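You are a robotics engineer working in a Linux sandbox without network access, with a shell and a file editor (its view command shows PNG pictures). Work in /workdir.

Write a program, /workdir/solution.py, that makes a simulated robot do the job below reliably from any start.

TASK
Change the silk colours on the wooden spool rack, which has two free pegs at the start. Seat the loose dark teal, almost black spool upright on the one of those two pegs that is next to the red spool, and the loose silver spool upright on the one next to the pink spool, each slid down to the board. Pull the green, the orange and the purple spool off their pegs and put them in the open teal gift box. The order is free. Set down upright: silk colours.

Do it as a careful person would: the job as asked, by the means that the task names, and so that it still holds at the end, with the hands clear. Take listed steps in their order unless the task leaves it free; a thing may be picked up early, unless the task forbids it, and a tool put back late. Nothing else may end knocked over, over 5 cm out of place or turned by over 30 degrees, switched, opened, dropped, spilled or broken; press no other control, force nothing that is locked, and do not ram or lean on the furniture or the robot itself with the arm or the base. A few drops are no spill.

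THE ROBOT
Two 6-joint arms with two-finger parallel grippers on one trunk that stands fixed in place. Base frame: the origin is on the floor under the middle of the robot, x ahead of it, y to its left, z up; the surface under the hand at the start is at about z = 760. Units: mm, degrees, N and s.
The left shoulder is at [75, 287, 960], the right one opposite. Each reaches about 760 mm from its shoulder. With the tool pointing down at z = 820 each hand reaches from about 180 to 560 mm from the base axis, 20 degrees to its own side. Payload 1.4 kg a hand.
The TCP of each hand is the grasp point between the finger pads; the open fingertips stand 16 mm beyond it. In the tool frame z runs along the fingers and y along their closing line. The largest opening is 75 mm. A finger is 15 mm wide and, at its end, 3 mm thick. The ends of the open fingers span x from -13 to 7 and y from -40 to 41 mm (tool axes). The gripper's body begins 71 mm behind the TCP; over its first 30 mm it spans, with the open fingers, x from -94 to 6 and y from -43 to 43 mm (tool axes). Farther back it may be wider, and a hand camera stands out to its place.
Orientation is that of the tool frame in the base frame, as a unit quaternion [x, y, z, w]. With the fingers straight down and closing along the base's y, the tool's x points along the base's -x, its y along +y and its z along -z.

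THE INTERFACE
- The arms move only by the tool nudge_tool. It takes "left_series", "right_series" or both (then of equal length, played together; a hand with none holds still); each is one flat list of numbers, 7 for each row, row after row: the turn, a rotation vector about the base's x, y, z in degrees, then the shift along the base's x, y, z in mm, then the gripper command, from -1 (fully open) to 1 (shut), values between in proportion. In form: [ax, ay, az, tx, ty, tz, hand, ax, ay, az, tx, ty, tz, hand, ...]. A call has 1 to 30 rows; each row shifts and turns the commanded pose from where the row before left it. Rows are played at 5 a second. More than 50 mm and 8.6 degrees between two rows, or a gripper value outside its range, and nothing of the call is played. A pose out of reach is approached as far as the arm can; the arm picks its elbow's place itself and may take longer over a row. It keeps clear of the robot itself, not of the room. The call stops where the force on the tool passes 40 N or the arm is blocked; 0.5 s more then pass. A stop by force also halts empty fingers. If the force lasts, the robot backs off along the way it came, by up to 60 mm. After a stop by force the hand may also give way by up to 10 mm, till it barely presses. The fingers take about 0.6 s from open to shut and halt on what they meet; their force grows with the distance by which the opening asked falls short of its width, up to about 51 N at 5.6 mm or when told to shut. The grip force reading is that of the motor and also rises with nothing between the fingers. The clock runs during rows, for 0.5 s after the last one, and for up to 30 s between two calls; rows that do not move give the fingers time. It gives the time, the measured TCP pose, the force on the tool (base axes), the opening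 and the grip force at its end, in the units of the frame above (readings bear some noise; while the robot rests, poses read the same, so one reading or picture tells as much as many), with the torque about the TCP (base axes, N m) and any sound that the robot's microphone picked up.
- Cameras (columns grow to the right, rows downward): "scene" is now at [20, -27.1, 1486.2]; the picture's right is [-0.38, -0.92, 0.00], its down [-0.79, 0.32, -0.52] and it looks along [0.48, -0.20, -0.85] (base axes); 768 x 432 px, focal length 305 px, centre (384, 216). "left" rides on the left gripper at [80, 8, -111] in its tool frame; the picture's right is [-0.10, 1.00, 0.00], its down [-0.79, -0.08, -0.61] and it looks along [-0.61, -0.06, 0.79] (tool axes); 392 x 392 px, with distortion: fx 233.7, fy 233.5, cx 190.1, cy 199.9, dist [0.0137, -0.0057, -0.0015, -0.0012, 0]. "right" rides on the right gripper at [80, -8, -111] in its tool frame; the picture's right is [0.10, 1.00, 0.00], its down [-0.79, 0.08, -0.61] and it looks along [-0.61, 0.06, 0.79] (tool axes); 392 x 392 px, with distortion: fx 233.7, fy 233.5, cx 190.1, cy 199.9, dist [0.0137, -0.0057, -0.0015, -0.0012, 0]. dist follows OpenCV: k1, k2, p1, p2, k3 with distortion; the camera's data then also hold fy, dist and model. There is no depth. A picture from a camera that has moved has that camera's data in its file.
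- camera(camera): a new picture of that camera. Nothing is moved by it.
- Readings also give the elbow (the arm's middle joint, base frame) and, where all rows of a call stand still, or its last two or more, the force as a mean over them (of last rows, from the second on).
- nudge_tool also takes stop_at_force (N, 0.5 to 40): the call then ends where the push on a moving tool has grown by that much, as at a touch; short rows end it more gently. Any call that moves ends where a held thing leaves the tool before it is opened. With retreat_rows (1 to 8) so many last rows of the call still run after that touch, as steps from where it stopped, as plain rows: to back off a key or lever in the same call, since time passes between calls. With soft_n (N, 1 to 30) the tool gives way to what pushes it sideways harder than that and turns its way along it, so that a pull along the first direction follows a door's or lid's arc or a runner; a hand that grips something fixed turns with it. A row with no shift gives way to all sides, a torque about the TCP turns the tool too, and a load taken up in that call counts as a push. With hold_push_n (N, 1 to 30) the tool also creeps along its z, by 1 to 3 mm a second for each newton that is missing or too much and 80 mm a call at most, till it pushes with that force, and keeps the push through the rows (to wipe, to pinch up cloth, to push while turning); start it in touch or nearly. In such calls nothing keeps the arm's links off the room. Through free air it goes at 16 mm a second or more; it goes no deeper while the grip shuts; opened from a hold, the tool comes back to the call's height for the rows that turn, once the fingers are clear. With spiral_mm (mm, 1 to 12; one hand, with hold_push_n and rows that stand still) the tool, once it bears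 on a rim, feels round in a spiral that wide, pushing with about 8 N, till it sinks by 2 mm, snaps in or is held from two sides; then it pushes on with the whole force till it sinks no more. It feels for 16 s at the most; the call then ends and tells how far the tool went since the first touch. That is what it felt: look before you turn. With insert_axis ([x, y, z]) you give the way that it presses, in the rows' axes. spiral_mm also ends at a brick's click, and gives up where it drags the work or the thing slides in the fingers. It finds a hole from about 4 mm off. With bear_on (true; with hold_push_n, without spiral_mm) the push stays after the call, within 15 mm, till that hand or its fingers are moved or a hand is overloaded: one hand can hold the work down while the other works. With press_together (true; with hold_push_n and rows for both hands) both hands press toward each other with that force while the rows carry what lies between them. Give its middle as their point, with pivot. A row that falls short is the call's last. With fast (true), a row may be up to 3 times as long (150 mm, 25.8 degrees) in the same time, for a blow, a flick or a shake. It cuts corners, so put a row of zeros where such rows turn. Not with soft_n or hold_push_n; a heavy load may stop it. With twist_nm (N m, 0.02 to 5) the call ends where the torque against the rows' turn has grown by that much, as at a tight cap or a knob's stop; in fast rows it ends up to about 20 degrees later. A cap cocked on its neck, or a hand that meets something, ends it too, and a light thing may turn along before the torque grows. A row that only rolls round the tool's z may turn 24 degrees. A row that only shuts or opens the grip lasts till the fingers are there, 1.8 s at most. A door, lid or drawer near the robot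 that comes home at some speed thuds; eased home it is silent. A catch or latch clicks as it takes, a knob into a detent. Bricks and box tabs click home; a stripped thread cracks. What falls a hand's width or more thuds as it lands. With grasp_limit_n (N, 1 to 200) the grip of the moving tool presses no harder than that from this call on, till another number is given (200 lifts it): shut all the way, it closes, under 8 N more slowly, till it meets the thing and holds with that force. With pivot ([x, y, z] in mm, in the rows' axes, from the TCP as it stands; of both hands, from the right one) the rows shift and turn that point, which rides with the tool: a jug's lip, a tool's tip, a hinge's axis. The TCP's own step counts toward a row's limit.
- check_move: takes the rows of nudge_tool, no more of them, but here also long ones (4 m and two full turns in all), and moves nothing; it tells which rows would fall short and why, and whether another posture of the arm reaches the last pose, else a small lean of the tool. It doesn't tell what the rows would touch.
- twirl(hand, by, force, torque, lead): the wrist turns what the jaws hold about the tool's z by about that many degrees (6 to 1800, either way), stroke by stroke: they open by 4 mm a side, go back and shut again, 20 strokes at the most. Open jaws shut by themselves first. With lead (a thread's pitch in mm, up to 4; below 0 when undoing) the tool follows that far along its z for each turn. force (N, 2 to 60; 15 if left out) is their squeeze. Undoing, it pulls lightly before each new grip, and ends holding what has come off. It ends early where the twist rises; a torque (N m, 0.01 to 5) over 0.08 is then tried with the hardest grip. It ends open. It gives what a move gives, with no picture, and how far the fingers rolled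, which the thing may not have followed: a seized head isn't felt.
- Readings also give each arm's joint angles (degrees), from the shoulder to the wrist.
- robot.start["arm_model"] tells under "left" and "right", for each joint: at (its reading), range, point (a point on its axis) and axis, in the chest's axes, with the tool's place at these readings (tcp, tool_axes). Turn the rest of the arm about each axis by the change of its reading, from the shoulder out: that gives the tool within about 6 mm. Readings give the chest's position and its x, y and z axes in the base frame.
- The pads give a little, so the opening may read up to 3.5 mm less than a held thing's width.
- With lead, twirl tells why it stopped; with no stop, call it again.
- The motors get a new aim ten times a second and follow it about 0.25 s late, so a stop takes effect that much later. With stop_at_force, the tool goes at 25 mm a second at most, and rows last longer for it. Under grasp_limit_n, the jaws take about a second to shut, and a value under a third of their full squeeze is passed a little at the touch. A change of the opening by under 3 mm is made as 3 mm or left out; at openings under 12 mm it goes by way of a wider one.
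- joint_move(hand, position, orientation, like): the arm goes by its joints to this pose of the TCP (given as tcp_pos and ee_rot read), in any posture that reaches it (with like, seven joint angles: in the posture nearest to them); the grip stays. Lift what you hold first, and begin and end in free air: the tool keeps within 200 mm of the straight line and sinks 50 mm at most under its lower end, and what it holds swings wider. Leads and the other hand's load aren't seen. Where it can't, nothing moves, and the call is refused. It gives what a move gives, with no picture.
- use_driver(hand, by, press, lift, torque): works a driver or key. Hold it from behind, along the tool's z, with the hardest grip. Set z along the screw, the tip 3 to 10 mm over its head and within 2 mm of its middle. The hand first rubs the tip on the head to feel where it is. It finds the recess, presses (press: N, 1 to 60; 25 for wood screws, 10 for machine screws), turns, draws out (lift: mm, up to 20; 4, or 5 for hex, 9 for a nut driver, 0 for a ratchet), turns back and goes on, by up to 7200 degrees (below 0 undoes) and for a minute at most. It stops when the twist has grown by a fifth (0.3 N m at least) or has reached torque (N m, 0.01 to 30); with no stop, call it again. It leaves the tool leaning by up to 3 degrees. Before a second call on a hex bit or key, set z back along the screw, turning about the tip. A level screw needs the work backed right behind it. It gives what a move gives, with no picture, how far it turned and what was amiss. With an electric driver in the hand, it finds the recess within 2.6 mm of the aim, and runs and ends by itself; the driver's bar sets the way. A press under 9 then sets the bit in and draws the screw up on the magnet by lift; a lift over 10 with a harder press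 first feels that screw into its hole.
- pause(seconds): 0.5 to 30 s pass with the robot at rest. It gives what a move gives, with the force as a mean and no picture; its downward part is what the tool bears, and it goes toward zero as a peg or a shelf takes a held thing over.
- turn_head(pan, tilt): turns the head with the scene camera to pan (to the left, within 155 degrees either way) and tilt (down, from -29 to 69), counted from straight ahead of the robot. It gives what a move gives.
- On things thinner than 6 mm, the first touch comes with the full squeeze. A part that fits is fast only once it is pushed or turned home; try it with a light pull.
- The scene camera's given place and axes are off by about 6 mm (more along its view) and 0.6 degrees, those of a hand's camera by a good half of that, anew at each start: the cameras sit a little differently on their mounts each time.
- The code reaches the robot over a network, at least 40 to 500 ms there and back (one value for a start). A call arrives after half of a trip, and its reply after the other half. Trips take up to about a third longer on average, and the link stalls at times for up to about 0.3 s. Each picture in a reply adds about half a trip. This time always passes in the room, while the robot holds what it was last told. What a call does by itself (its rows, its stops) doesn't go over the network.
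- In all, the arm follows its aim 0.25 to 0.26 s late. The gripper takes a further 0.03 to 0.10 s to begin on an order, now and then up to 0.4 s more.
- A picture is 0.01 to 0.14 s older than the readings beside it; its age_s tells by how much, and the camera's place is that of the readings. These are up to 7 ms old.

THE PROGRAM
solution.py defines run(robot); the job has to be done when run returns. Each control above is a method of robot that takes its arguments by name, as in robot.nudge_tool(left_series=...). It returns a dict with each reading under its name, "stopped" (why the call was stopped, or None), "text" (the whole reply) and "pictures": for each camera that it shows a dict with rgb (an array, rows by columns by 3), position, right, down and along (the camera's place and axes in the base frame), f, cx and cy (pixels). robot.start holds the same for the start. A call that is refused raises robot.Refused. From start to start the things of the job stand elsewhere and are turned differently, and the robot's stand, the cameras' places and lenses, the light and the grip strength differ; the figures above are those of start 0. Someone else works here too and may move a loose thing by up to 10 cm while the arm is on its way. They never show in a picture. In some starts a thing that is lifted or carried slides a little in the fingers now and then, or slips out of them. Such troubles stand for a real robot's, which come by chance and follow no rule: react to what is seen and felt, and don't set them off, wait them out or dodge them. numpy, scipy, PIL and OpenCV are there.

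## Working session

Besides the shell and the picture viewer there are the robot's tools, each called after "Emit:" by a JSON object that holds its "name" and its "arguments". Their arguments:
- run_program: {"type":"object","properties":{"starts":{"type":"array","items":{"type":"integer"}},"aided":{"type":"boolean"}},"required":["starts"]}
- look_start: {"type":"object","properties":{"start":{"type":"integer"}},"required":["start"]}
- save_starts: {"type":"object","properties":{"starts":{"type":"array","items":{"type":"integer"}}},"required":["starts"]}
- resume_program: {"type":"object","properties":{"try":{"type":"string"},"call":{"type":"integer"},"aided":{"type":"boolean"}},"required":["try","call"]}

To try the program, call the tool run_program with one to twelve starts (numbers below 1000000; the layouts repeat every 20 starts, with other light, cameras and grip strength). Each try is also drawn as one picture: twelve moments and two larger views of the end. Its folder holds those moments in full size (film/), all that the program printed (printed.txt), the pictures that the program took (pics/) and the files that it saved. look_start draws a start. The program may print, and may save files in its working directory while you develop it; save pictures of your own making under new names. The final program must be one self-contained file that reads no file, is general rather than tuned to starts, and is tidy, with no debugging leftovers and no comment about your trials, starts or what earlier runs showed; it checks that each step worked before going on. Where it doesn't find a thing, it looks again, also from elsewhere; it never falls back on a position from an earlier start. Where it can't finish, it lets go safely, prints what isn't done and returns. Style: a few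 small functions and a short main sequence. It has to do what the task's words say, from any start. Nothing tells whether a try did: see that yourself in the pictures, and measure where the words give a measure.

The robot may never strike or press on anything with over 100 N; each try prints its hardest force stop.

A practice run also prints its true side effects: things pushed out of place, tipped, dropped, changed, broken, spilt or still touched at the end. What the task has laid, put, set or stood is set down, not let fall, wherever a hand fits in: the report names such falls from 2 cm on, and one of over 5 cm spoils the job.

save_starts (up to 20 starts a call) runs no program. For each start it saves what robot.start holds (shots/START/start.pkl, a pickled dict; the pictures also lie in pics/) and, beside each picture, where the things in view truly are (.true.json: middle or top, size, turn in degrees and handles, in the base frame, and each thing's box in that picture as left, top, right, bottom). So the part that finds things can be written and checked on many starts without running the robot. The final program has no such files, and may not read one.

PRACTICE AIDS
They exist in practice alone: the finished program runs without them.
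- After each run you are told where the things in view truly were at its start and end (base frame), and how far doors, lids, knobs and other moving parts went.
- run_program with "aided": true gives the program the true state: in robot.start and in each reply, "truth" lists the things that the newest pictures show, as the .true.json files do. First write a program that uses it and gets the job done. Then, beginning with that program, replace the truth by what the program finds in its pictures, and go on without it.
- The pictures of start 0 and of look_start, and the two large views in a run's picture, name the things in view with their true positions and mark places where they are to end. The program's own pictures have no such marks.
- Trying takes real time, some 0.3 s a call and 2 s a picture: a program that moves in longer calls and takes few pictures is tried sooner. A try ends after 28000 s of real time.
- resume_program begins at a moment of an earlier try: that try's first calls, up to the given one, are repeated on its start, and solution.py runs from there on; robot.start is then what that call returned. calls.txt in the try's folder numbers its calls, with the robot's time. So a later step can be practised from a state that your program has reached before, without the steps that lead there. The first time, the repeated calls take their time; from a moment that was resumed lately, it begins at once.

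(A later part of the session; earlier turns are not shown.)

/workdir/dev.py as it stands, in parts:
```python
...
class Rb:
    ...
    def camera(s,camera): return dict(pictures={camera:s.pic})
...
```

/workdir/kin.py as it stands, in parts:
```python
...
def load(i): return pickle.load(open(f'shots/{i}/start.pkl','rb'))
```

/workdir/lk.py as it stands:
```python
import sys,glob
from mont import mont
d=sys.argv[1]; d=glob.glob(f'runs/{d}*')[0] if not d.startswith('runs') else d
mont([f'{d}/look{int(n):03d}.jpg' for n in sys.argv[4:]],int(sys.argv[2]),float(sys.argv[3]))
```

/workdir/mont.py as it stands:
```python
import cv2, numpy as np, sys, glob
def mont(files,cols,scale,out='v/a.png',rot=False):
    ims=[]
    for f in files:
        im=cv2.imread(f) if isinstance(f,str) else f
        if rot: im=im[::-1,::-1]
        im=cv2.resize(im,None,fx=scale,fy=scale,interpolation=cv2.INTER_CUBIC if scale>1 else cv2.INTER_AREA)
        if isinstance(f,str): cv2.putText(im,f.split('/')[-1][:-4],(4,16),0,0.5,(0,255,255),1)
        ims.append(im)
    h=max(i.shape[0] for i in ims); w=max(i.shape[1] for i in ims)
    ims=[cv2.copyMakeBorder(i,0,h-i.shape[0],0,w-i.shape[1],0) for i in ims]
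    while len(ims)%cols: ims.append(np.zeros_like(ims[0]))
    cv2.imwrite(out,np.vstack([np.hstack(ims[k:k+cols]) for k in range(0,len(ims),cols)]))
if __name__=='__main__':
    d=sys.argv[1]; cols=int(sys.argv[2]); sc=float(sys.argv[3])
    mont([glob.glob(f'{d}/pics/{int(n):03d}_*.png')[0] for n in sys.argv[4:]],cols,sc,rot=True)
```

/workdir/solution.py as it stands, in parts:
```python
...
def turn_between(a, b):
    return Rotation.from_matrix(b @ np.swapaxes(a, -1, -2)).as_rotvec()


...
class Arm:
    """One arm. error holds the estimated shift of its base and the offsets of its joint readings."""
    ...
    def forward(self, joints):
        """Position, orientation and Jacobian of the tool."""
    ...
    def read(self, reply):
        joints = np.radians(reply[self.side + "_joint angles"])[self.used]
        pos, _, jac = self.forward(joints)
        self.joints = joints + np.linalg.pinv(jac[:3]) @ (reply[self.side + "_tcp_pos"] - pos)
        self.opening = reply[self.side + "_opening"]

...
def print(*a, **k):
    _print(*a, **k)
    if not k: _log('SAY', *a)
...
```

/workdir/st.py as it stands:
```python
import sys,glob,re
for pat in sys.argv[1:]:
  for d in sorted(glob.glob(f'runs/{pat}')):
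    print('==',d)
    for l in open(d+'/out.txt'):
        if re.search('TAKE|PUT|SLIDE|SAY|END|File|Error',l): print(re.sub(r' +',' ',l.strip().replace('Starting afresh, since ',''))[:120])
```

Emit:
{"name": "run_program", "arguments": {"starts": [80,81,82,83,84,85,86,87,88,89,90,91]}}

```text
start 80: the program ran to its end; ended at 558 s after 298 calls; force stops 0; side effects: none; picture: runs/013_start80/film.png
truly, at the start (base frame, mm): spare silk spool middle [424.0, -12.0, 788.0], turned -22.0 degrees; second front peg top [494.0, -84.0, 774.0], turned -135.0 degrees; spare silk spool middle [330.0, -61.0, 788.0], turned 162.0 degrees; fourth front peg top [426.0, -152.0, 774.0], turned -135.0 degrees; silk thread spool middle [505.0, -162.0, 802.0], turned -119.0 degrees; gift box middle [623.0, 47.0, 796.0], turned -36.0 degrees; silk thread spool middle [573.0, -94.0, 802.0], turned 147.0 degrees; silk thread spool middle [535.0, -129.0, 802.0], turned -166.0 degrees; silk thread spool middle [358.0, -218.0, 802.0], turned 100.0 degrees; silk thread spool middle [392.0, -189.0, 802.0], turned 53.0 degrees; silk thread spool middle [402.0, -264.0, 802.0], turned 22.0 degrees; silk thread spool middle [435.0, -231.0, 802.0], turned -25.0 degrees; silk thread spool middle [462.0, -118.0, 802.0], turned -41.0 degrees; silk thread spool middle [470.0, -194.0, 802.0], turned -72.0 degrees; spool rack middle [465.0, -157.0, 791.0], turned -135.0 degrees; glue cap middle [437.0, -297.0, 779.0], turned 49.0 degrees
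truly, at the end (base frame, mm): spare silk spool middle [492.0, -85.0, 802.0], turned -34.0 degrees; second front peg top [494.0, -84.0, 774.0], turned -135.0 degrees; spare silk spool middle [425.0, -153.0, 802.0], turned 151.0 degrees; fourth front peg top [426.0, -152.0, 774.0], turned -135.0 degrees; silk thread spool middle [657.0, 50.0, 791.0], turned -97.0 degrees; gift box middle [624.0, 47.0, 796.0], turned -36.0 degrees; silk thread spool middle [623.0, 54.0, 791.0], turned 144.0 degrees; silk thread spool middle [630.0, 18.0, 791.0], turned 167.0 degrees; round stone middle [277.0, -531.0, 765.0], turned -10.0 degrees; round stone middle [272.0, -545.0, 765.0], turned -59.0 degrees; oval stone middle [221.0, -564.0, 765.0], turned -128.0 degrees; oval stone middle [241.0, -565.0, 765.0], turned -56.0 degrees; round stone middle [264.0, -559.0, 765.0], turned 12.0 degrees; stone tray middle [255.0, -573.0, 767.0], turned -135.0 degrees; oval stone middle [247.0, -582.0, 765.0], turned -125.0 degrees; oval stone middle [301.0, -556.0, 765.0], turned -102.0 degrees
All five spools are in their places.

start 81: the program ran to its end; ended at 671 s after 307 calls; force stops 0; side effects: none; picture: runs/013_start81/film.png
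truly, at the start (base frame, mm): spare silk spool middle [482.0, 89.0, 788.0], turned -95.0 degrees; second front peg top [494.0, -13.0, 774.0], turned -135.0 degrees; spare silk spool middle [349.0, -62.0, 788.0], turned 18.0 degrees; fourth front peg top [426.0, -81.0, 774.0], turned -135.0 degrees; silk thread spool middle [505.0, -91.0, 802.0], turned -119.0 degrees; gift box middle [520.0, 171.0, 796.0], turned -46.0 degrees; silk thread spool middle [573.0, -24.0, 802.0], turned 147.0 degrees; silk thread spool middle [535.0, -58.0, 802.0], turned -166.0 degrees; silk thread spool middle [358.0, -147.0, 802.0], turned 100.0 degrees; silk thread spool middle [392.0, -118.0, 802.0], turned 53.0 degrees; silk thread spool middle [402.0, -193.0, 802.0], turned 22.0 degrees; silk thread spool middle [435.0, -161.0, 802.0], turned -25.0 degrees; silk thread spool middle [470.0, -124.0, 802.0], turned -72.0 degrees; silk thread spool middle [462.0, -48.0, 802.0], turned -41.0 degrees; glue cap middle [437.0, -226.0, 779.0], turned 49.0 degrees; spool rack middle [465.0, -86.0, 791.0], turned -135.0 degrees
truly, at the end (base frame, mm): spare silk spool middle [493.0, -12.0, 802.0], turned -165.0 degrees; second front peg top [494.0, -13.0, 774.0], turned -135.0 degrees; spare silk spool middle [425.0, -81.0, 802.0], turned 10.0 degrees; fourth front peg top [426.0, -81.0, 774.0], turned -135.0 degrees; silk thread spool middle [534.0, 192.0, 791.0], turned -33.0 degrees; gift box middle [520.0, 171.0, 796.0], turned -46.0 degrees; silk thread spool middle [522.0, 139.0, 791.0], turned 116.0 degrees; silk thread spool middle [503.0, 167.0, 791.0], turned -86.0 degrees; oval stone middle [221.0, -494.0, 765.0], turned -128.0 degrees; oval stone middle [241.0, -495.0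, 765.0], turned -56.0 degrees; round stone middle [277.0, -461.0, 765.0], turned -10.0 degrees; round stone middle [272.0, -474.0, 765.0], turned -59.0 degrees; round stone middle [264.0, -489.0, 765.0], turned 12.0 degrees; oval stone middle [247.0, -512.0, 765.0], turned -125.0 degrees; stone tray middle [255.0, -502.0, 767.0], turned -135.0 degrees; round stone middle [261.0, -513.0, 765.0], turned 25.0 degrees
truly, parts that move: glue gun trigger turns from 0 (shut) to 22 (open) degrees: -0 at the start, -0 to -0 on the way, -0 at the end
All five spools are in their places.

start 82: the program ran to its end; ended at 689 s after 379 calls; force stops 0; side effects: none; picture: runs/013_start82/film.png
truly, at the start (base frame, mm): spare silk spool middle [454.0, 44.0, 788.0], turned 43.0 degrees; second front peg top [494.0, -84.0, 774.0], turned -135.0 degrees; spare silk spool middle [371.0, -97.0, 788.0], turned -128.0 degrees; fourth front peg top [426.0, -152.0, 774.0], turned -135.0 degrees; silk thread spool middle [505.0, -162.0, 802.0], turned -119.0 degrees; gift box middle [682.0, 104.0, 796.0], turned -84.0 degrees; silk thread spool middle [573.0, -94.0, 802.0], turned 147.0 degrees; silk thread spool middle [535.0, -129.0, 802.0], turned -166.0 degrees; silk thread spool middle [358.0, -218.0, 802.0], turned 100.0 degrees; silk thread spool middle [392.0, -189.0, 802.0], turned 53.0 degrees; silk thread spool middle [402.0, -264.0, 802.0], turned 22.0 degrees; silk thread spool middle [435.0, -231.0, 802.0], turned -25.0 degrees; silk thread spool middle [462.0, -118.0, 802.0], turned -41.0 degrees; silk thread spool middle [470.0, -194.0, 802.0], turned -72.0 degrees; spool rack middle [465.0, -157.0, 791.0], turned -135.0 degrees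; glue cap middle [437.0, -297.0, 779.0], turned 49.0 degrees
truly, at the end (base frame, mm): spare silk spool middle [494.0, -85.0, 802.0], turned 28.0 degrees; second front peg top [494.0, -84.0, 774.0], turned -135.0 degrees; spare silk spool middle [423.0, -154.0, 802.0], turned -147.0 degrees; fourth front peg top [426.0, -152.0, 774.0], turned -135.0 degrees; silk thread spool middle [694.0, 86.0, 791.0], turned -125.0 degrees; gift box middle [666.0, 109.0, 796.0], turned -83.0 degrees; silk thread spool middle [667.0, 103.0, 791.0], turned -170.0 degrees; silk thread spool middle [689.0, 125.0, 791.0], turned -121.0 degrees; round stone middle [277.0, -531.0, 765.0], turned -10.0 degrees; oval stone middle [221.0, -564.0, 765.0], turned -128.0 degrees; oval stone middle [241.0, -565.0, 765.0], turned -56.0 degrees; round stone middle [264.0, -559.0, 765.0], turned 12.0 degrees; stone tray middle [255.0, -573.0, 767.0], turned -135.0 degrees; oval stone middle [301.0, -556.0, 765.0], turned -102.0 degrees; oval stone middle [247.0, -582.0, 765.0], turned -125.0 degrees; round stone middle [261.0, -583.0, 765.0], turned 25.0 degrees
truly, parts that move: kitchen scale tare button slides from 0 (shut) to 2 (open) mm: -0 at the start, -0 to -0 on the way, -0 at the end
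All five spools are in their places.

start 83: the program ran to its end; ended at 751 s after 437 calls; force stops 0; side effects: none; picture: runs/013_start83/film.png
truly, at the start (base frame, mm): spare silk spool middle [570.0, 117.0, 788.0], turned 120.0 degrees; second front peg top [564.0, -14.0, 774.0], turned -135.0 degrees; spare silk spool middle [453.0, -35.0, 788.0], turned -134.0 degrees; fourth front peg top [497.0, -81.0, 774.0], turned -135.0 degrees; silk thread spool middle [575.0, -92.0, 802.0], turned -119.0 degrees; gift box middle [707.0, 83.0, 796.0], turned -125.0 degrees; silk thread spool middle [644.0, -24.0, 802.0], turned 147.0 degrees; silk thread spool middle [606.0, -58.0, 802.0], turned -166.0 degrees; silk thread spool middle [428.0, -147.0, 802.0], turned 100.0 degrees; silk thread spool middle [462.0, -118.0, 802.0], turned 53.0 degrees; silk thread spool middle [472.0, -193.0, 802.0], turned 22.0 degrees; silk thread spool middle [505.0, -161.0, 802.0], turned -25.0 degrees; silk thread spool middle [533.0, -48.0, 802.0], turned -41.0 degrees; silk thread spool middle [541.0, -124.0, 802.0], turned -72.0 degrees; spool rack middle [535.0, -86.0, 791.0], turned -135.0 degrees; silk thread spool middle [600.0, 19.0, 802.0], turned -135.0 degrees
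truly, at the end (base frame, mm): spare silk spool middle [564.0, -13.0, 802.0], turned 93.0 degrees; second front peg top [564.0, -14.0, 774.0], turned -135.0 degrees; spare silk spool middle [494.0, -83.0, 802.0], turned -141.0 degrees; fourth front peg top [496.0, -81.0, 774.0], turned -135.0 degrees; silk thread spool middle [730.0, 98.0, 791.0], turned -86.0 degrees; gift box middle [701.0, 98.0, 796.0], turned -126.0 degrees; silk thread spool middle [700.0, 117.0, 791.0], turned 167.0 degrees; silk thread spool middle [700.0, 74.0, 791.0], turned 178.0 degrees; oval stone middle [292.0, -494.0, 765.0], turned -128.0 degrees; oval stone middle [312.0, -495.0, 765.0], turned -56.0 degrees; oval stone middle [318.0, -512.0, 765.0], turned -125.0 degrees; round stone middle [335.0, -489.0, 765.0], turned 12.0 degrees; stone tray middle [325.0, -502.0, 767.0], turned -135.0 degrees; round stone middle [347.0, -461.0, 765.0], turned -10.0 degrees; round stone middle [331.0, -513.0, 765.0], turned 25.0 degrees; round stone middle [360.0, -513.0, 765.0], turned -66.0 degrees
truly, parts that move: glue stick slides from 0 (shut) to 55 (open) mm: 0 at the start, 0 to 0 on the way, 0 at the end
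All five spools are in their places.

start 84: the program ran to its end; ended at 659 s after 381 calls; force stops 0; side effects: none; picture: runs/013_start84/film.png
truly, at the start (base frame, mm): spare silk spool middle [545.0, 55.0, 788.0], turned 69.0 degrees; second front peg top [564.0, -13.0, 774.0], turned -135.0 degrees; spare silk spool middle [407.0, -37.0, 788.0], turned -125.0 degrees; fourth front peg top [497.0, -81.0, 774.0], turned -135.0 degrees; silk thread spool middle [575.0, -91.0, 802.0], turned -119.0 degrees; gift box middle [643.0, 132.0, 796.0], turned 10.0 degrees; silk thread spool middle [644.0, -24.0, 802.0], turned 147.0 degrees; silk thread spool middle [606.0, -58.0, 802.0], turned -166.0 degrees; silk thread spool middle [428.0, -147.0, 802.0], turned 100.0 degrees; silk thread spool middle [462.0, -118.0, 802.0], turned 53.0 degrees; silk thread spool middle [473.0, -193.0, 802.0], turned 22.0 degrees; silk thread spool middle [505.0, -161.0, 802.0], turned -25.0 degrees; glue cap middle [508.0, -226.0, 779.0], turned 49.0 degrees; silk thread spool middle [541.0, -124.0, 802.0], turned -72.0 degrees; silk thread spool middle [533.0, -48.0, 802.0], turned -41.0 degrees; spool rack middle [535.0, -86.0, 791.0], turned -135.0 degrees
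truly, at the end (base frame, mm): spare silk spool middle [567.0, -15.0, 802.0], turned 51.0 degrees; second front peg top [564.0, -14.0, 774.0], turned -135.0 degrees; spare silk spool middle [496.0, -83.0, 802.0], turned -135.0 degrees; fourth front peg top [497.0, -81.0, 774.0], turned -135.0 degrees; silk thread spool middle [664.0, 111.0, 791.0], turned -135.0 degrees; gift box middle [642.0, 132.0, 796.0], turned 10.0 degrees; silk thread spool middle [626.0, 135.0, 791.0], turned -163.0 degrees; silk thread spool middle [654.0, 154.0, 791.0], turned -103.0 degrees; oval stone middle [292.0, -494.0, 765.0], turned -128.0 degrees; oval stone middle [312.0, -495.0, 765.0], turned -56.0 degrees; oval stone middle [318.0, -512.0, 765.0], turned -125.0 degrees; round stone middle [335.0, -489.0, 765.0], turned 12.0 degrees; stone tray middle [325.0, -502.0, 767.0], turned -135.0 degrees; round stone middle [348.0, -461.0, 765.0], turned -10.0 degrees; round stone middle [331.0, -513.0, 765.0], turned 25.0 degrees; round stone middle [361.0, -513.0, 765.0], turned -66.0 degrees
truly, parts that move: glue gun trigger turns from 0 (shut) to 22 (open) degrees: -0 at the start, -0 to -0 on the way, -0 at the end
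All five spools are in their places.

start 85: the program ran to its end; ended at 542 s after 309 calls; force stops 0; side effects: none; picture: runs/013_start85/film.png
truly, at the start (base frame, mm): spare silk spool middle [471.0, -23.0, 788.0], turned 54.0 degrees; second front peg top [494.0, -84.0, 774.0], turned -135.0 degrees; spare silk spool middle [374.0, -88.0, 788.0], turned -66.0 degrees; fourth front peg top [426.0, -152.0, 774.0], turned -135.0 degrees; silk thread spool middle [505.0, -162.0, 802.0], turned -119.0 degrees; gift box middle [562.0, 115.0, 796.0], turned 132.0 degrees; silk thread spool middle [573.0, -94.0, 802.0], turned 147.0 degrees; silk thread spool middle [535.0, -129.0, 802.0], turned -166.0 degrees; silk thread spool middle [358.0, -218.0, 802.0], turned 100.0 degrees; silk thread spool middle [392.0, -189.0, 802.0], turned 53.0 degrees; silk thread spool middle [402.0, -264.0, 802.0], turned 22.0 degrees; silk thread spool middle [435.0, -231.0, 802.0], turned -25.0 degrees; silk thread spool middle [462.0, -118.0, 802.0], turned -41.0 degrees; silk thread spool middle [470.0, -194.0, 802.0], turned -72.0 degrees; glue cap middle [437.0, -297.0, 779.0], turned 49.0 degrees; spool rack middle [465.0, -157.0, 791.0], turned -135.0 degrees
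truly, at the end (base frame, mm): spare silk spool middle [493.0, -84.0, 802.0], turned 46.0 degrees; second front peg top [494.0, -84.0, 774.0], turned -135.0 degrees; spare silk spool middle [423.0, -153.0, 802.0], turned -78.0 degrees; fourth front peg top [426.0, -152.0, 774.0], turned -135.0 degrees; silk thread spool middle [598.0, 133.0, 791.0], turned -46.0 degrees; gift box middle [566.0, 118.0, 796.0], turned 132.0 degrees; silk thread spool middle [568.0, 83.0, 791.0], turned 103.0 degrees; silk thread spool middle [565.0, 124.0, 791.0], turned -86.0 degrees; round stone middle [277.0, -531.0, 765.0], turned -10.0 degrees; oval stone middle [221.0, -564.0, 765.0], turned -128.0 degrees; oval stone middle [241.0, -565.0, 765.0], turned -56.0 degrees; round stone middle [264.0, -559.0, 765.0], turned 12.0 degrees; stone tray middle [255.0, -573.0, 767.0], turned -135.0 degrees; oval stone middle [247.0, -582.0, 765.0], turned -125.0 degrees; oval stone middle [301.0, -556.0, 765.0], turned -102.0 degrees; round stone middle [261.0, -583.0, 765.0], turned 25.0 degrees
All five spools are in their places.

start 86: the program ran to its end; ended at 492 s after 298 calls; force stops 0; side effects: none; picture: runs/013_start86/film.png
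truly, at the start (base frame, mm): spare silk spool middle [460.0, -16.0, 788.0], turned -168.0 degrees; second front peg top [529.0, -49.0, 774.0], turned -135.0 degrees; spare silk spool middle [373.0, -77.0, 788.0], turned 162.0 degrees; fourth front peg top [461.0, -117.0, 774.0], turned -135.0 degrees; silk thread spool middle [540.0, -127.0, 802.0], turned -119.0 degrees; gift box middle [597.0, 156.0, 796.0], turned 120.0 degrees; silk thread spool middle [609.0, -59.0, 802.0], turned 147.0 degrees; silk thread spool middle [571.0, -93.0, 802.0], turned -166.0 degrees; silk thread spool middle [393.0, -183.0, 802.0], turned 100.0 degrees; silk thread spool middle [427.0, -153.0, 802.0], turned 53.0 degrees; silk thread spool middle [437.0, -228.0, 802.0], turned 22.0 degrees; silk thread spool middle [470.0, -196.0, 802.0], turned -25.0 degrees; silk thread spool middle [506.0, -159.0, 802.0], turned -72.0 degrees; glue cap middle [473.0, -262.0, 779.0], turned 49.0 degrees; silk thread spool middle [498.0, -83.0, 802.0], turned -41.0 degrees; spool rack middle [500.0, -122.0, 791.0], turned -135.0 degrees
truly, at the end (base frame, mm): spare silk spool middle [527.0, -49.0, 802.0], turned -175.0 degrees; second front peg top [529.0, -49.0, 774.0], turned -135.0 degrees; spare silk spool middle [458.0, -118.0, 802.0], turned 151.0 degrees; fourth front peg top [461.0, -117.0, 774.0], turned -135.0 degrees; silk thread spool middle [630.0, 151.0, 791.0], turned -82.0 degrees; gift box middle [597.0, 156.0, 796.0], turned 120.0 degrees; silk thread spool middle [610.0, 187.0, 791.0], turned -136.0 degrees; silk thread spool middle [592.0, 134.0, 791.0], turned 156.0 degrees; oval stone middle [257.0, -529.0, 765.0], turned -128.0 degrees; oval stone middle [277.0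, -530.0, 765.0], turned -56.0 degrees; round stone middle [312.0, -496.0, 765.0], turned -10.0 degrees; round stone middle [307.0, -509.0, 765.0], turned -59.0 degrees; round stone middle [300.0, -524.0, 765.0], turned 12.0 degrees; oval stone middle [282.0, -547.0, 765.0], turned -125.0 degrees; stone tray middle [290.0, -537.0, 767.0], turned -135.0 degrees; round stone middle [296.0, -548.0, 765.0], turned 25.0 degrees
All five spools are in their places.

start 87: the program ran to its end; ended at 1049 s after 609 calls; force stops 0; side effects: none; picture: runs/013_start87/film.png
truly, at the start (base frame, mm): spare silk spool middle [497.0, 57.0, 788.0], turned -129.0 degrees; second front peg top [564.0, -84.0, 774.0], turned -135.0 degrees; spare silk spool middle [438.0, -110.0, 788.0], turned -18.0 degrees; fourth front peg top [497.0, -152.0, 774.0], turned -135.0 degrees; silk thread spool middle [575.0, -162.0, 802.0], turned -119.0 degrees; gift box middle [681.0, 93.0, 796.0], turned 162.0 degrees; silk thread spool middle [644.0, -94.0, 802.0], turned 147.0 degrees; silk thread spool middle [606.0, -129.0, 802.0], turned -166.0 degrees; silk thread spool middle [428.0, -218.0, 802.0], turned 100.0 degrees; silk thread spool middle [462.0, -189.0, 802.0], turned 53.0 degrees; silk thread spool middle [473.0, -264.0, 802.0], turned 22.0 degrees; silk thread spool middle [505.0, -231.0, 802.0], turned -25.0 degrees; silk thread spool middle [541.0, -194.0, 802.0], turned -72.0 degrees; silk thread spool middle [533.0, -118.0, 802.0], turned -41.0 degrees; spool rack middle [535.0, -157.0, 791.0], turned -135.0 degrees; silk thread spool middle [600.0, -52.0, 802.0], turned -135.0 degrees
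truly, at the end (base frame, mm): spare silk spool middle [563.0, -85.0, 802.0], turned -134.0 degrees; second front peg top [564.0, -84.0, 774.0], turned -135.0 degrees; spare silk spool middle [497.0, -153.0, 802.0], turned -26.0 degrees; fourth front peg top [497.0, -152.0, 774.0], turned -135.0 degrees; silk thread spool middle [690.0, 106.0, 791.0], turned -44.0 degrees; gift box middle [662.0, 98.0, 796.0], turned 159.0 degrees; silk thread spool middle [648.0, 109.0, 791.0], turned -158.0 degrees; silk thread spool middle [666.0, 74.0, 791.0], turned -149.0 degrees; round stone middle [348.0, -531.0, 765.0], turned -10.0 degrees; round stone middle [342.0, -545.0, 765.0], turned -59.0 degrees; stone tray middle [325.0, -573.0, 767.0], turned -135.0 degrees; silk thread spool middle [428.0, -218.0, 802.0], turned 100.0 degrees; silk thread spool middle [473.0, -264.0, 802.0], turned 22.0 degrees; glue cap middle [508.0, -297.0, 779.0], turned 49.0 degrees; silk thread spool middle [462.0, -189.0, 802.0], turned 53.0 degrees; steel dish middle [428.0, -654.0, 776.0], turned -135.0 degrees
truly, parts that move: kitchen scale tare button slides from 0 (shut) to 2 (open) mm: -0 at the start, -0 to -0 on the way, -0 at the end
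All five spools are in their places.

start 88: the program ran to its end; ended at 481 s after 294 calls; force stops 0; side effects: none; picture: runs/013_start88/film.png
truly, at the start (base frame, mm): spare silk spool middle [406.0, 58.0, 788.0], turned -72.0 degrees; second front peg top [494.0, -13.0, 774.0], turned -135.0 degrees; spare silk spool middle [336.0, -1.0, 788.0], turned -118.0 degrees; fourth front peg top [426.0, -81.0, 774.0], turned -135.0 degrees; silk thread spool middle [505.0, -91.0, 802.0], turned -119.0 degrees; gift box middle [627.0, 175.0, 796.0], turned 145.0 degrees; silk thread spool middle [573.0, -24.0, 802.0], turned 147.0 degrees; silk thread spool middle [535.0, -58.0, 802.0], turned -166.0 degrees; silk thread spool middle [358.0, -147.0, 802.0], turned 100.0 degrees; silk thread spool middle [392.0, -118.0, 802.0], turned 53.0 degrees; silk thread spool middle [402.0, -193.0, 802.0], turned 22.0 degrees; silk thread spool middle [435.0, -161.0, 802.0], turned -25.0 degrees; silk thread spool middle [470.0, -124.0, 802.0], turned -72.0 degrees; silk thread spool middle [462.0, -48.0, 802.0], turned -41.0 degrees; glue cap middle [437.0, -226.0, 779.0], turned 49.0 degrees; spool rack middle [465.0, -86.0, 791.0], turned -135.0 degrees
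truly, at the end (base frame, mm): spare silk spool middle [493.0, -15.0, 802.0], turned -86.0 degrees; second front peg top [494.0, -13.0, 774.0], turned -135.0 degrees; spare silk spool middle [426.0, -82.0, 802.0], turned -135.0 degrees; fourth front peg top [426.0, -81.0, 774.0], turned -135.0 degrees; silk thread spool middle [619.0, 173.0, 791.0], turned -115.0 degrees; gift box middle [627.0, 175.0, 796.0], turned 145.0 degrees; silk thread spool middle [635.0, 144.0, 791.0], turned 132.0 degrees; silk thread spool middle [659.0, 176.0, 791.0], turned -131.0 degrees; oval stone middle [221.0, -494.0, 765.0], turned -128.0 degrees; oval stone middle [241.0, -495.0, 765.0], turned -56.0 degrees; round stone middle [277.0, -461.0, 765.0], turned -10.0 degrees; round stone middle [272.0, -474.0, 765.0], turned -59.0 degrees; round stone middle [264.0, -489.0, 765.0], turned 12.0 degrees; oval stone middle [247.0, -512.0, 765.0], turned -125.0 degrees; stone tray middle [255.0, -502.0, 767.0], turned -135.0 degrees; round stone middle [261.0, -513.0, 765.0], turned 25.0 degrees
truly, parts that move: kitchen scale tare button slides from 0 (shut) to 2 (open) mm: -0 at the start, -0 to -0 on the way, -0 at the end
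All five spools are in their places.

start 89: the program ran to its end; ended at 757 s after 448 calls; force stops 0; side effects: none; picture: runs/013_start89/film.png
truly, at the start (base frame, mm): spare silk spool middle [579.0, 18.0, 788.0], turned 140.0 degrees; second front peg top [600.0, -49.0, 774.0], turned -135.0 degrees; spare silk spool middle [458.0, -60.0, 788.0], turned 7.0 degrees; fourth front peg top [532.0, -117.0, 774.0], turned -135.0 degrees; silk thread spool middle [611.0, -127.0, 802.0], turned -119.0 degrees; gift box middle [655.0, 144.0, 796.0], turned -63.0 degrees; silk thread spool middle [679.0, -59.0, 802.0], turned 147.0 degrees; silk thread spool middle [641.0, -93.0, 802.0], turned -166.0 degrees; silk thread spool middle [464.0, -183.0, 802.0], turned 100.0 degrees; silk thread spool middle [498.0, -153.0, 802.0], turned 53.0 degrees; silk thread spool middle [508.0, -228.0, 802.0], turned 22.0 degrees; silk thread spool middle [541.0, -196.0, 802.0], turned -25.0 degrees; silk thread spool middle [576.0, -159.0, 802.0], turned -72.0 degrees; silk thread spool middle [568.0, -83.0, 802.0], turned -41.0 degrees; glue cap middle [543.0, -262.0, 779.0], turned 49.0 degrees; spool rack middle [571.0, -122.0, 791.0], turned -135.0 degrees
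truly, at the end (base frame, mm): spare silk spool middle [599.0, -50.0, 802.0], turned 124.0 degrees; second front peg top [600.0, -49.0, 774.0], turned -135.0 degrees; spare silk spool middle [533.0, -116.0, 802.0], turned -3.0 degrees; fourth front peg top [532.0, -117.0, 774.0], turned -135.0 degrees; silk thread spool middle [690.0, 140.0, 791.0], turned -73.0 degrees; gift box middle [656.0, 143.0, 796.0], turned -63.0 degrees; silk thread spool middle [662.0, 157.0, 791.0], turned 164.0 degrees; silk thread spool middle [663.0, 126.0, 791.0], turned -110.0 degrees; oval stone middle [327.0, -529.0, 765.0], turned -128.0 degrees; oval stone middle [348.0, -530.0, 765.0], turned -56.0 degrees; round stone middle [371.0, -524.0, 765.0], turned 12.0 degrees; stone tray middle [361.0, -537.0, 767.0], turned -135.0 degrees; steel dish middle [463.0, -619.0, 776.0], turned -135.0 degrees; silk thread spool middle [464.0, -183.0, 802.0], turned 100.0 degrees; glue gun switch middle [183.0, -778.0, 791.0], slid to 0.0 (shut 0.0, open 8.0); glue gun trigger middle [221.0, -769.0, 776.0], turned to -0.0 degrees (shut 0.0, open 22.0)
truly, parts that move: glue gun switch slides from 0 (shut) to 8 (open) mm: 0 at the start, 0 to 0 on the way, 0 at the end; glue gun trigger turns from 0 (shut) to 22 (open) degrees: -0 at the start, -0 to -0 on the way, -0 at the end
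All five spools are in their places.

start 90: the program ran to its end; ended at 947 s after 559 calls; force stops 0; side effects: none; picture: runs/013_start90/film.png
truly, at the start (base frame, mm): spare silk spool middle [552.0, 38.0, 788.0], turned 14.0 degrees; second front peg top [564.0, -84.0, 774.0], turned -135.0 degrees; spare silk spool middle [412.0, -106.0, 788.0], turned 64.0 degrees; fourth front peg top [497.0, -152.0, 774.0], turned -135.0 degrees; silk thread spool middle [575.0, -162.0, 802.0], turned -119.0 degrees; gift box middle [716.0, 52.0, 796.0], turned 134.0 degrees; silk thread spool middle [644.0, -94.0, 802.0], turned 147.0 degrees; silk thread spool middle [606.0, -129.0, 802.0], turned -166.0 degrees; silk thread spool middle [428.0, -218.0, 802.0], turned 100.0 degrees; silk thread spool middle [462.0, -189.0, 802.0], turned 53.0 degrees; silk thread spool middle [473.0, -264.0, 802.0], turned 22.0 degrees; silk thread spool middle [505.0, -231.0, 802.0], turned -25.0 degrees; silk thread spool middle [533.0, -118.0, 802.0], turned -41.0 degrees; silk thread spool middle [541.0, -194.0, 802.0], turned -72.0 degrees; spool rack middle [535.0, -157.0, 791.0], turned -135.0 degrees; silk thread spool middle [600.0, -52.0, 802.0], turned -135.0 degrees
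truly, at the end (base frame, mm): spare silk spool middle [564.0, -85.0, 802.0], turned 2.0 degrees; second front peg top [564.0, -84.0, 774.0], turned -135.0 degrees; spare silk spool middle [496.0, -153.0, 802.0], turned 54.0 degrees; fourth front peg top [497.0, -152.0, 774.0], turned -135.0 degrees; silk thread spool middle [734.0, 48.0, 791.0], turned -80.0 degrees; gift box middle [705.0, 58.0, 796.0], turned 133.0 degrees; silk thread spool middle [714.0, 75.0, 791.0], turned -166.0 degrees; silk thread spool middle [691.0, 35.0, 793.0], turned -159.0 degrees; round stone middle [348.0, -531.0, 765.0], turned -10.0 degrees; round stone middle [342.0, -545.0, 765.0], turned -59.0 degrees; round stone middle [335.0, -559.0, 765.0], turned 12.0 degrees; stone tray middle [325.0, -573.0, 767.0], turned -135.0 degrees; silk thread spool middle [428.0, -218.0, 802.0], turned 100.0 degrees; silk thread spool middle [473.0, -264.0, 802.0], turned 22.0 degrees; glue cap middle [508.0, -297.0, 779.0], turned 49.0 degrees; silk thread spool middle [462.0, -189.0, 802.0], turned 53.0 degrees
All five spools are in their places.

start 91: the program ran to its end; ended at 499 s after 306 calls; force stops 0; side effects: none; picture: runs/013_start91/film.png
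truly, at the start (base frame, mm): spare silk spool middle [408.0, -6.0, 788.0], turned 166.0 degrees; second front peg top [494.0, -84.0, 774.0], turned -135.0 degrees; spare silk spool middle [336.0, -149.0, 788.0], turned -105.0 degrees; fourth front peg top [426.0, -152.0, 774.0], turned -135.0 degrees; silk thread spool middle [505.0, -162.0, 802.0], turned -119.0 degrees; gift box middle [564.0, 65.0, 796.0], turned -140.0 degrees; silk thread spool middle [573.0, -94.0, 802.0], turned 147.0 degrees; silk thread spool middle [535.0, -129.0, 802.0], turned -166.0 degrees; silk thread spool middle [358.0, -218.0, 802.0], turned 100.0 degrees; silk thread spool middle [392.0, -189.0, 802.0], turned 53.0 degrees; silk thread spool middle [402.0, -264.0, 802.0], turned 22.0 degrees; silk thread spool middle [435.0, -231.0, 802.0], turned -25.0 degrees; silk thread spool middle [470.0, -194.0, 802.0], turned -72.0 degrees; silk thread spool middle [462.0, -118.0, 802.0], turned -41.0 degrees; glue cap middle [437.0, -297.0, 779.0], turned 49.0 degrees; spool rack middle [465.0, -157.0, 791.0], turned -135.0 degrees
truly, at the end (base frame, mm): spare silk spool middle [491.0, -85.0, 802.0], turned 152.0 degrees; second front peg top [494.0, -84.0, 774.0], turned -135.0 degrees; spare silk spool middle [425.0, -152.0, 802.0], turned -112.0 degrees; fourth front peg top [426.0, -152.0, 774.0], turned -135.0 degrees; silk thread spool middle [556.0, 67.0, 791.0], turned -134.0 degrees; gift box middle [564.0, 65.0, 796.0], turned -140.0 degrees; silk thread spool middle [564.0, 35.0, 791.0], turned 99.0 degrees; silk thread spool middle [587.0, 78.0, 791.0], turned -102.0 degrees; round stone middle [277.0, -531.0, 765.0], turned -10.0 degrees; oval stone middle [221.0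, -564.0, 765.0], turned -128.0 degrees; oval stone middle [241.0, -565.0, 765.0], turned -56.0 degrees; round stone middle [264.0, -559.0, 765.0], turned 12.0 degrees; stone tray middle [255.0, -573.0, 767.0], turned -135.0 degrees; oval stone middle [247.0, -582.0, 765.0], turned -125.0 degrees; oval stone middle [301.0, -556.0, 765.0], turned -102.0 degrees; round stone middle [261.0, -583.0, 765.0], turned 25.0 degrees
All five spools are in their places.
```

```bash
cd /workdir && python3 st.py 013_start90; awk -F'[][]' '$2>=480' runs/013_start90/out.txt | cut -c1-190; ls runs/013_start90/film | tr '\n' ' '; grep -c SAY runs/013_*/out.txt | tr '\n' ' '
```

```text
== runs/013_start90
[10] TAKE right teal 37 34 [558.4 31.6 760. ] t 35.0
[38] PUT Peg [571.7 -90.3 774. ] [0. 0. 0.] 22 t 74.2
[66] TAKE right silver 17 28 [ 418.1 -112.7 760. ] t 107.5
[95] PUT Peg [ 504.3 -158.7 774. ] [0. 0. 0.] 18 t 146.4
[124] SLIDE [-84 52 0]
[171] TAKE right purple 25 14 [ 582.9 -168.5 774. ] t 257.5
[198] PUT Board [ 380.6 -171.6 760. ] [-120. 110. 0.] 28 t 325.7
[221] TAKE left purple 49 -56 [ 379.7 -170.5 760. ] t 356.0
[250] PUT Box [667.7 86. 763. ] [ 15. -30. 3.] -31 t 421.2
[280] TAKE right orange 33 17 [ 613.2 -134.8 774. ] t 461.4
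[307] PUT Board [ 422.7 -128.9 760. ] [-60. 110. 0.] 28 t 527.9
[330] TAKE left orange 45 -50 [ 422.9 -127. 760. ] t 557.8
[364] PUT Box [629.8 83.3 763. ] [-15. -5. 3.] -55 t 625.4
[391] TAKE right green 45 -5 [650.8 -99.9 774. ] t 661.7
[421] PUT Board [464.8 -86.1 760. ] [ -0. 110. -0.] 28 t 726.5
[449] TAKE left green 41 -44 [466.2 -87. 760. ] t 761.8
[483] PUT Box [648.5 114.4 763. ] [20. 5. 3.] -31 t 826.6
[521] SLIDE [ 71.4 -43.8 -0. ]
[559] SAY All five spools are in their places.
[559] END clock 947.2 cpu 177.58247103300002
[483]   room -0.4
[483] PUT Box [648.5 114.4 763. ] [20.  5.  3.] -31 t 826.6
[485]   look l [640.3 113.9 917.6] d [-0.6 -4.6  0.5] HELD5 Boa9 Box9 Peg9 red9 pur9 ora9 held [25.8 -0.  42.3] 40.5 op 26.4
[488]   look l [642.1 119.5 915.1] d [0.7 1.3 0.3] HELD5 Boa9 Box9 Peg9 red9 pur8 ora9 held [25.8 -0.  42.3] 40.5 op 26.4
[495]   look l [641.8 118.3 892.6] d [ 0.   1.  -0.1] HELD5 Boa9 Box9 Peg9 red9 pur9 ora9 held [25.7 -0.  42.3] 40.5 op 26.4
[503]   look l [642.9 116.9 859. ] d [-0.1  0.1 -0.5] Boa8 Box9 Peg9 red9 pur9 ora8 held [25.7 -0.  42.3] 40.5 op 26.4
[508]   look l [643.  117.1 826.8] d [-0.6 -0.3  0.2] Boa8 Box9 Peg9 red9 ora9 held [25.7 -0.  42.3] 40.5 op 26.4
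[512]   opening 33.8 -> 33.3 force 0.0 [643.2 117.5 809.3]
[518]   look l [644.9 115.8 919.2] d [ 1.3 -2.2  0.2] Boa8 Box9 Peg9 red9 pur9 ora1 gre9 
[521] SURVEY board [ 543.2 -163.4  760. ] box [635.9  98.  760. ] {'silver': [502.0, -160.0], 'teal': [571.0, -91.0], 'purple': [666.0, 89.0], 'orange': [627.0, 85.0], 'green': [646.0, 116.0
[521] SLIDE [ 71.4 -43.8  -0. ]
[524]   look l [449.9 -68.8 951.4] d [-1.2  2.   0.8] Boa9 Box9 Peg9 Peg8 Peg9 pin8 sil9 tea9 red9 
[525]   opening 26 -> 25.4 force 0.0 [449.5 -69.1 951.2]
[527]   look l [587.3  82.  917.1] d [-1.2  0.4  1.2] Boa6 Box9 Peg8 Peg9 tea9 red9 pur9 ora2 gre8 
[533]   look l [589.3  81.2 876.4] d [0.5 1.  0.3] Boa8 Box9 Peg6 Peg9 tea9 red9 pur8 ora0 gre6 
[538]   look l [590.1  80.  853.7] d [1.1 0.9 0.3] Boa8 Box9 Peg6 Peg9 tea9 red8 
[543]   opening 0 -> 1.7 force 26.6 [589.4  79.  828.8]
[551]   opening 16 -> 15.5 force 0.2 [660.8  36.2 827.7]
[559] SURVEY board [ 543.2 -163.4  760. ] box [710.1  52.3 760. ] {'silver': [502.0, -160.0], 'teal': [571.0, -91.0], 'purple': [740.0, 42.0], 'orange': [701.0, 40.0], 'green': [720.0, 69.0]
[559] SAY All five spools are in their places.
[559] END clock 947.2 cpu 177.58247103300002
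00_0s.png 01_43s.png 02_78s.png 03_113s.png 04_158s.png 05_225s.png 06_292s.png 07_419s.png 08_610s.png 09_762s.png 10_877s.png 11_947s.png runs/013_start80/out.txt:1 runs/013_start81/out.txt:1 runs/013_start82/out.txt:1 runs/013_start83/out.txt:1 runs/013_start84/out.txt:1 runs/013_start85/out.txt:1 runs/013_start86/out.txt:1 runs/013_start87/out.txt:1 runs/013_start88/out.txt:1 runs/013_start89/out.txt:1 runs/013_start90/out.txt:1 runs/013_start91/out.txt:1 
```

View /workdir/runs/013_start90/film.png

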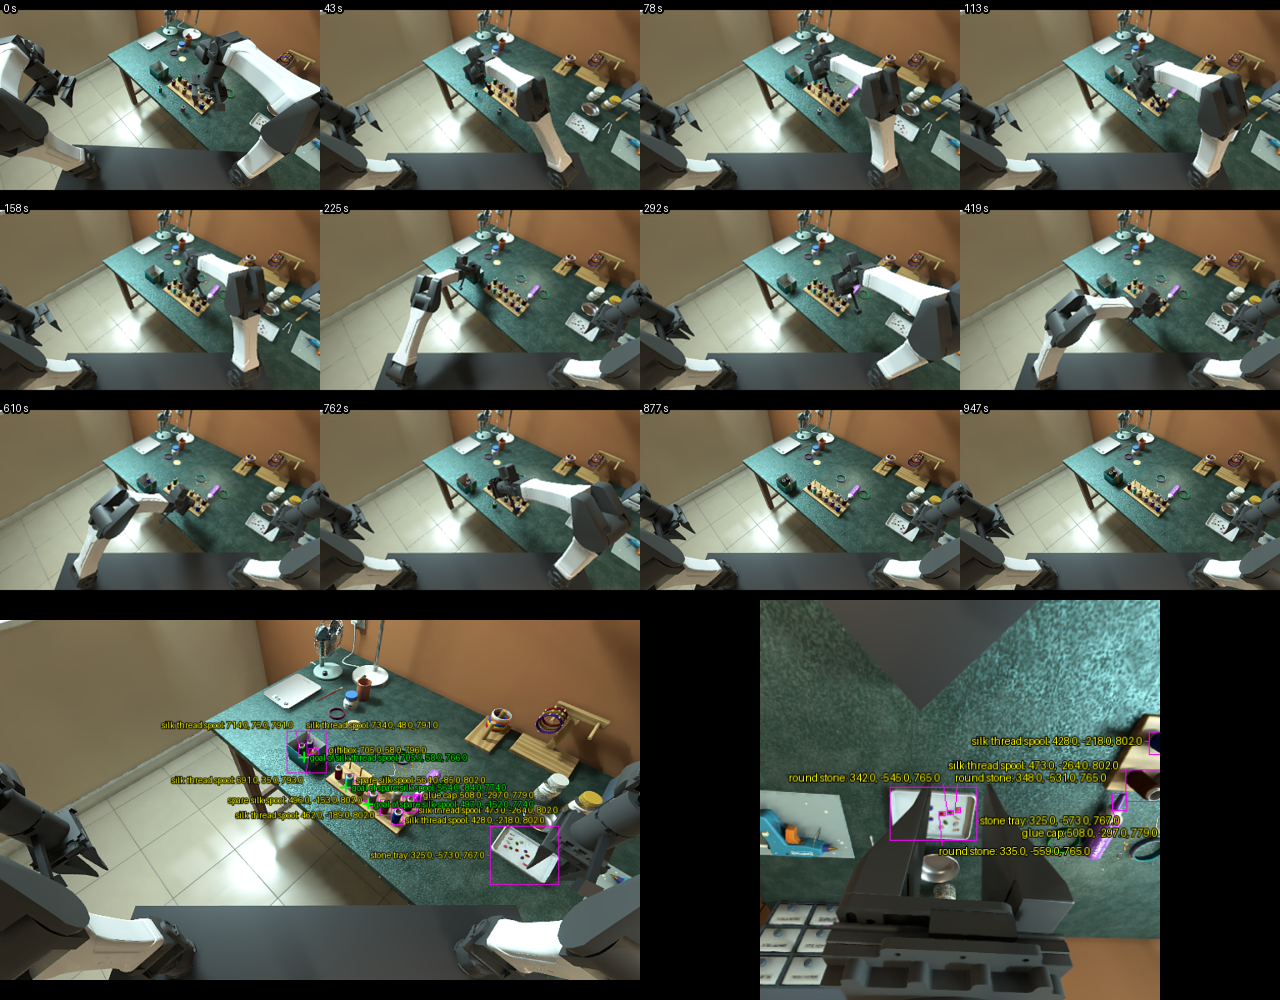

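```bash
cd /workdir && python3 lk.py 013_start90 3 0.6 495 503 508 518 527 533; awk -F'[][]' '$2>=503 && $2<=518' runs/013_start90/moves.txt
```

```text
[504] l [642.8 117.  848.9] [0.4 0.2 2.6] 0.4 [-2.7  1.7  0.6] 26.4
[505] l [642.8 117.  838.9] [-3.7  0.8 -4.5] 0.9 [-3.1  1.1  1.6] 26.4
[506] l [642.8 117.  828.8] [-3.7  1.7 -6.5] 1.2 [-2.3  0.5  1.3] 26.4
[507] l [642.8 117.  828.8] [ 0.8  0.4 -2.2] 0.1 [-0.7 -0.8 -2.6] 26.4
[509] l [643.  117.  818.8] [-0.1 -0.7  2.4] 0.5 [-3.4  0.9  1. ] 26.4
[510] l [643.  117.  810.8] [-1.4  1.8 -0.8] 0.3 [-5.2  1.   2. ] 26.4
[511] l [643.  117.  810.8] [ 0.2  0.6 -0.8] 0.2 [-5.1  1.2  1.4] 26.4
[513] l [643.1 117.6 817.7] [-1.  -0.6 -2. ] 0.3 [-3.9  1.2 -2.3] 33.3
[514] l [643.1 117.6 826.1] [0.6 1.  1.1] 0.1 [-0.7  0.1 -3.3] 33.3
[515] l [643.1 117.6 834.6] [-0.3  0.2  0.1] 0.3 [-0.6  0.7 -1.9] 33.3
[516] l [643.1 117.6 843. ] [0.1 0.2 3.6] 0.2 [ 4.  -1.7 -0.5] 33.3
[517] l [643.2 117.8 915. ] [0.4 0.3 4. ] 0.4 [-5.9  2.1  0.1] 33.3
```

View /workdir/v/a.png

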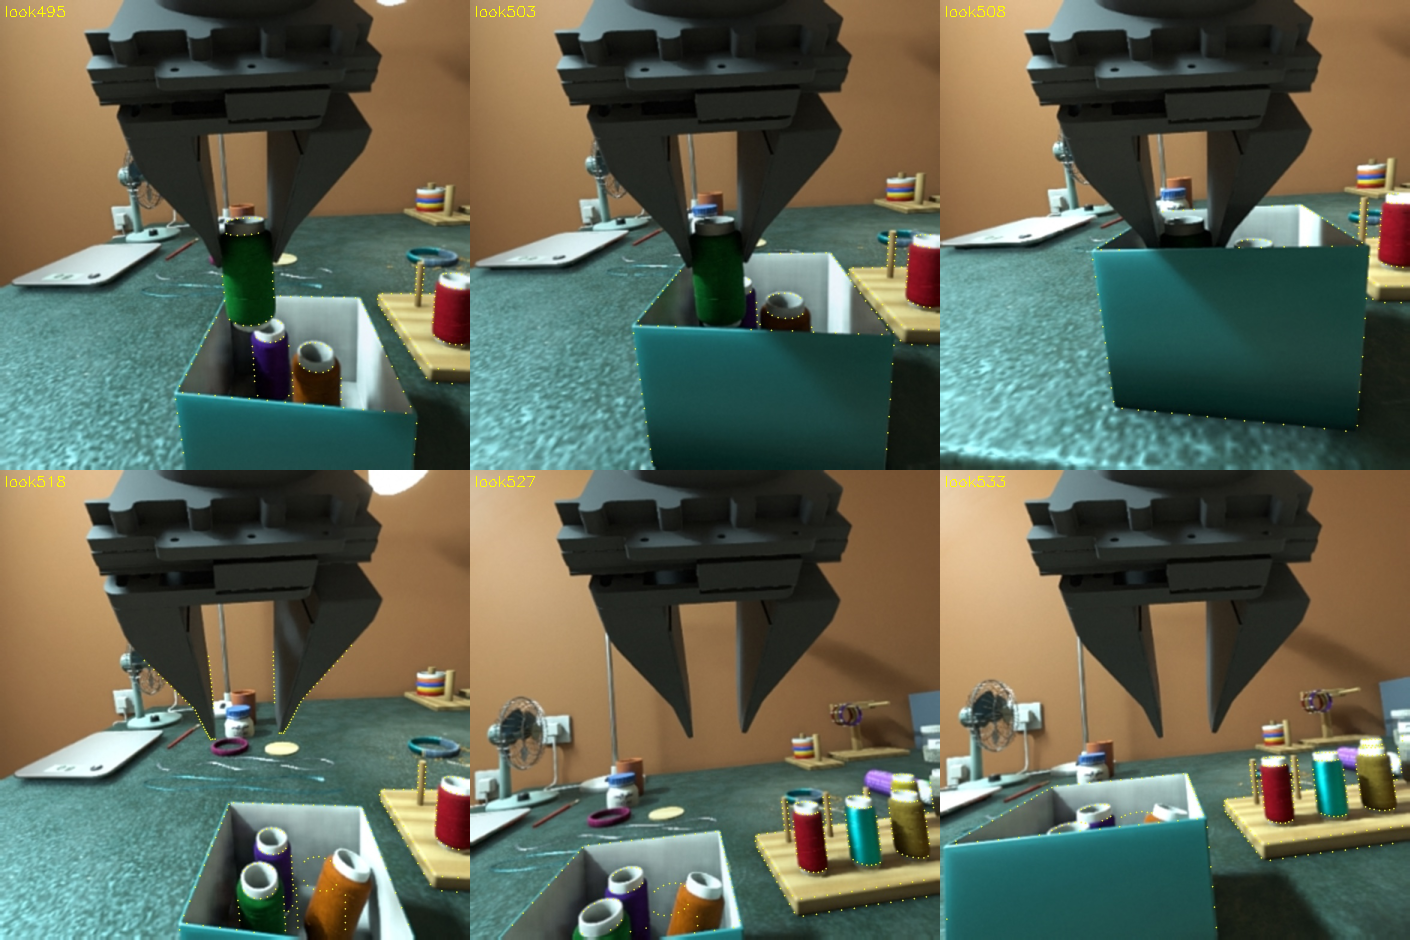

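```bash
cd /workdir && cat > mkreplay.py <<'EOF'
# solution.py that replays recorded calls of a run:  mkreplay.py RUN from to
exec(open('dev.py').read())
import sys
st,LOG,PLAY=pickle.load(open(f'runs/{sys.argv[1]}/log.pkl','rb')); a0,b0=int(sys.argv[2]),int(sys.argv[3]); calls=[]
ops={int(l[1:].split(']')[0]):float(l.split()[2]) for l in open(f'runs/{sys.argv[1]}/out.txt') if ' opening ' in l}
for n,side,c0,j0,cmds,j1,f in PLAY:
    if a0<n<=b0:
        a=Arm(Rb(st),side); pos,rot,_=a.forward(np.vstack([c0,cmds])); grip=1-ops[max(k for k in ops if k<=n)]/37.5
        calls.append((n,side,np.c_[np.degrees(turn_between(rot[:-1],rot[1:])),np.diff(pos,axis=0),np.full(len(cmds),grip)].ravel().round(4).tolist()))
open('solution.py','w').write(f"CALLS={calls!r}\n"+'''
def run(robot):
    for n,side,rows in CALLS:
        r=robot.nudge_tool(**{side+'_series':rows}); t=robot.camera(camera='scene')['truth']
        box=[x for x in t if x['name']=='gift box'][0]['centre']
        print(n,r[side+'_opening'],box[:2],[(x['centre'],x.get('tilt',0)) for x in t if 'silk' in x['name'] and abs(x['centre'][0]-box[0])+abs(x['centre'][1]-box[1])<70])
''')
EOF
python3 mkreplay.py 013_start90 508 517; grep -n "room" runs/013_start90/out.txt
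```

```text
12:[38]   room 4.2
28:[95]   room 7.9
56:[198]   room -99.0
72:[250]   room 2.7
89:[307]   room -99.0
105:[364]   room 1.3
121:[421]   room -99.0
138:[483]   room -0.4
```

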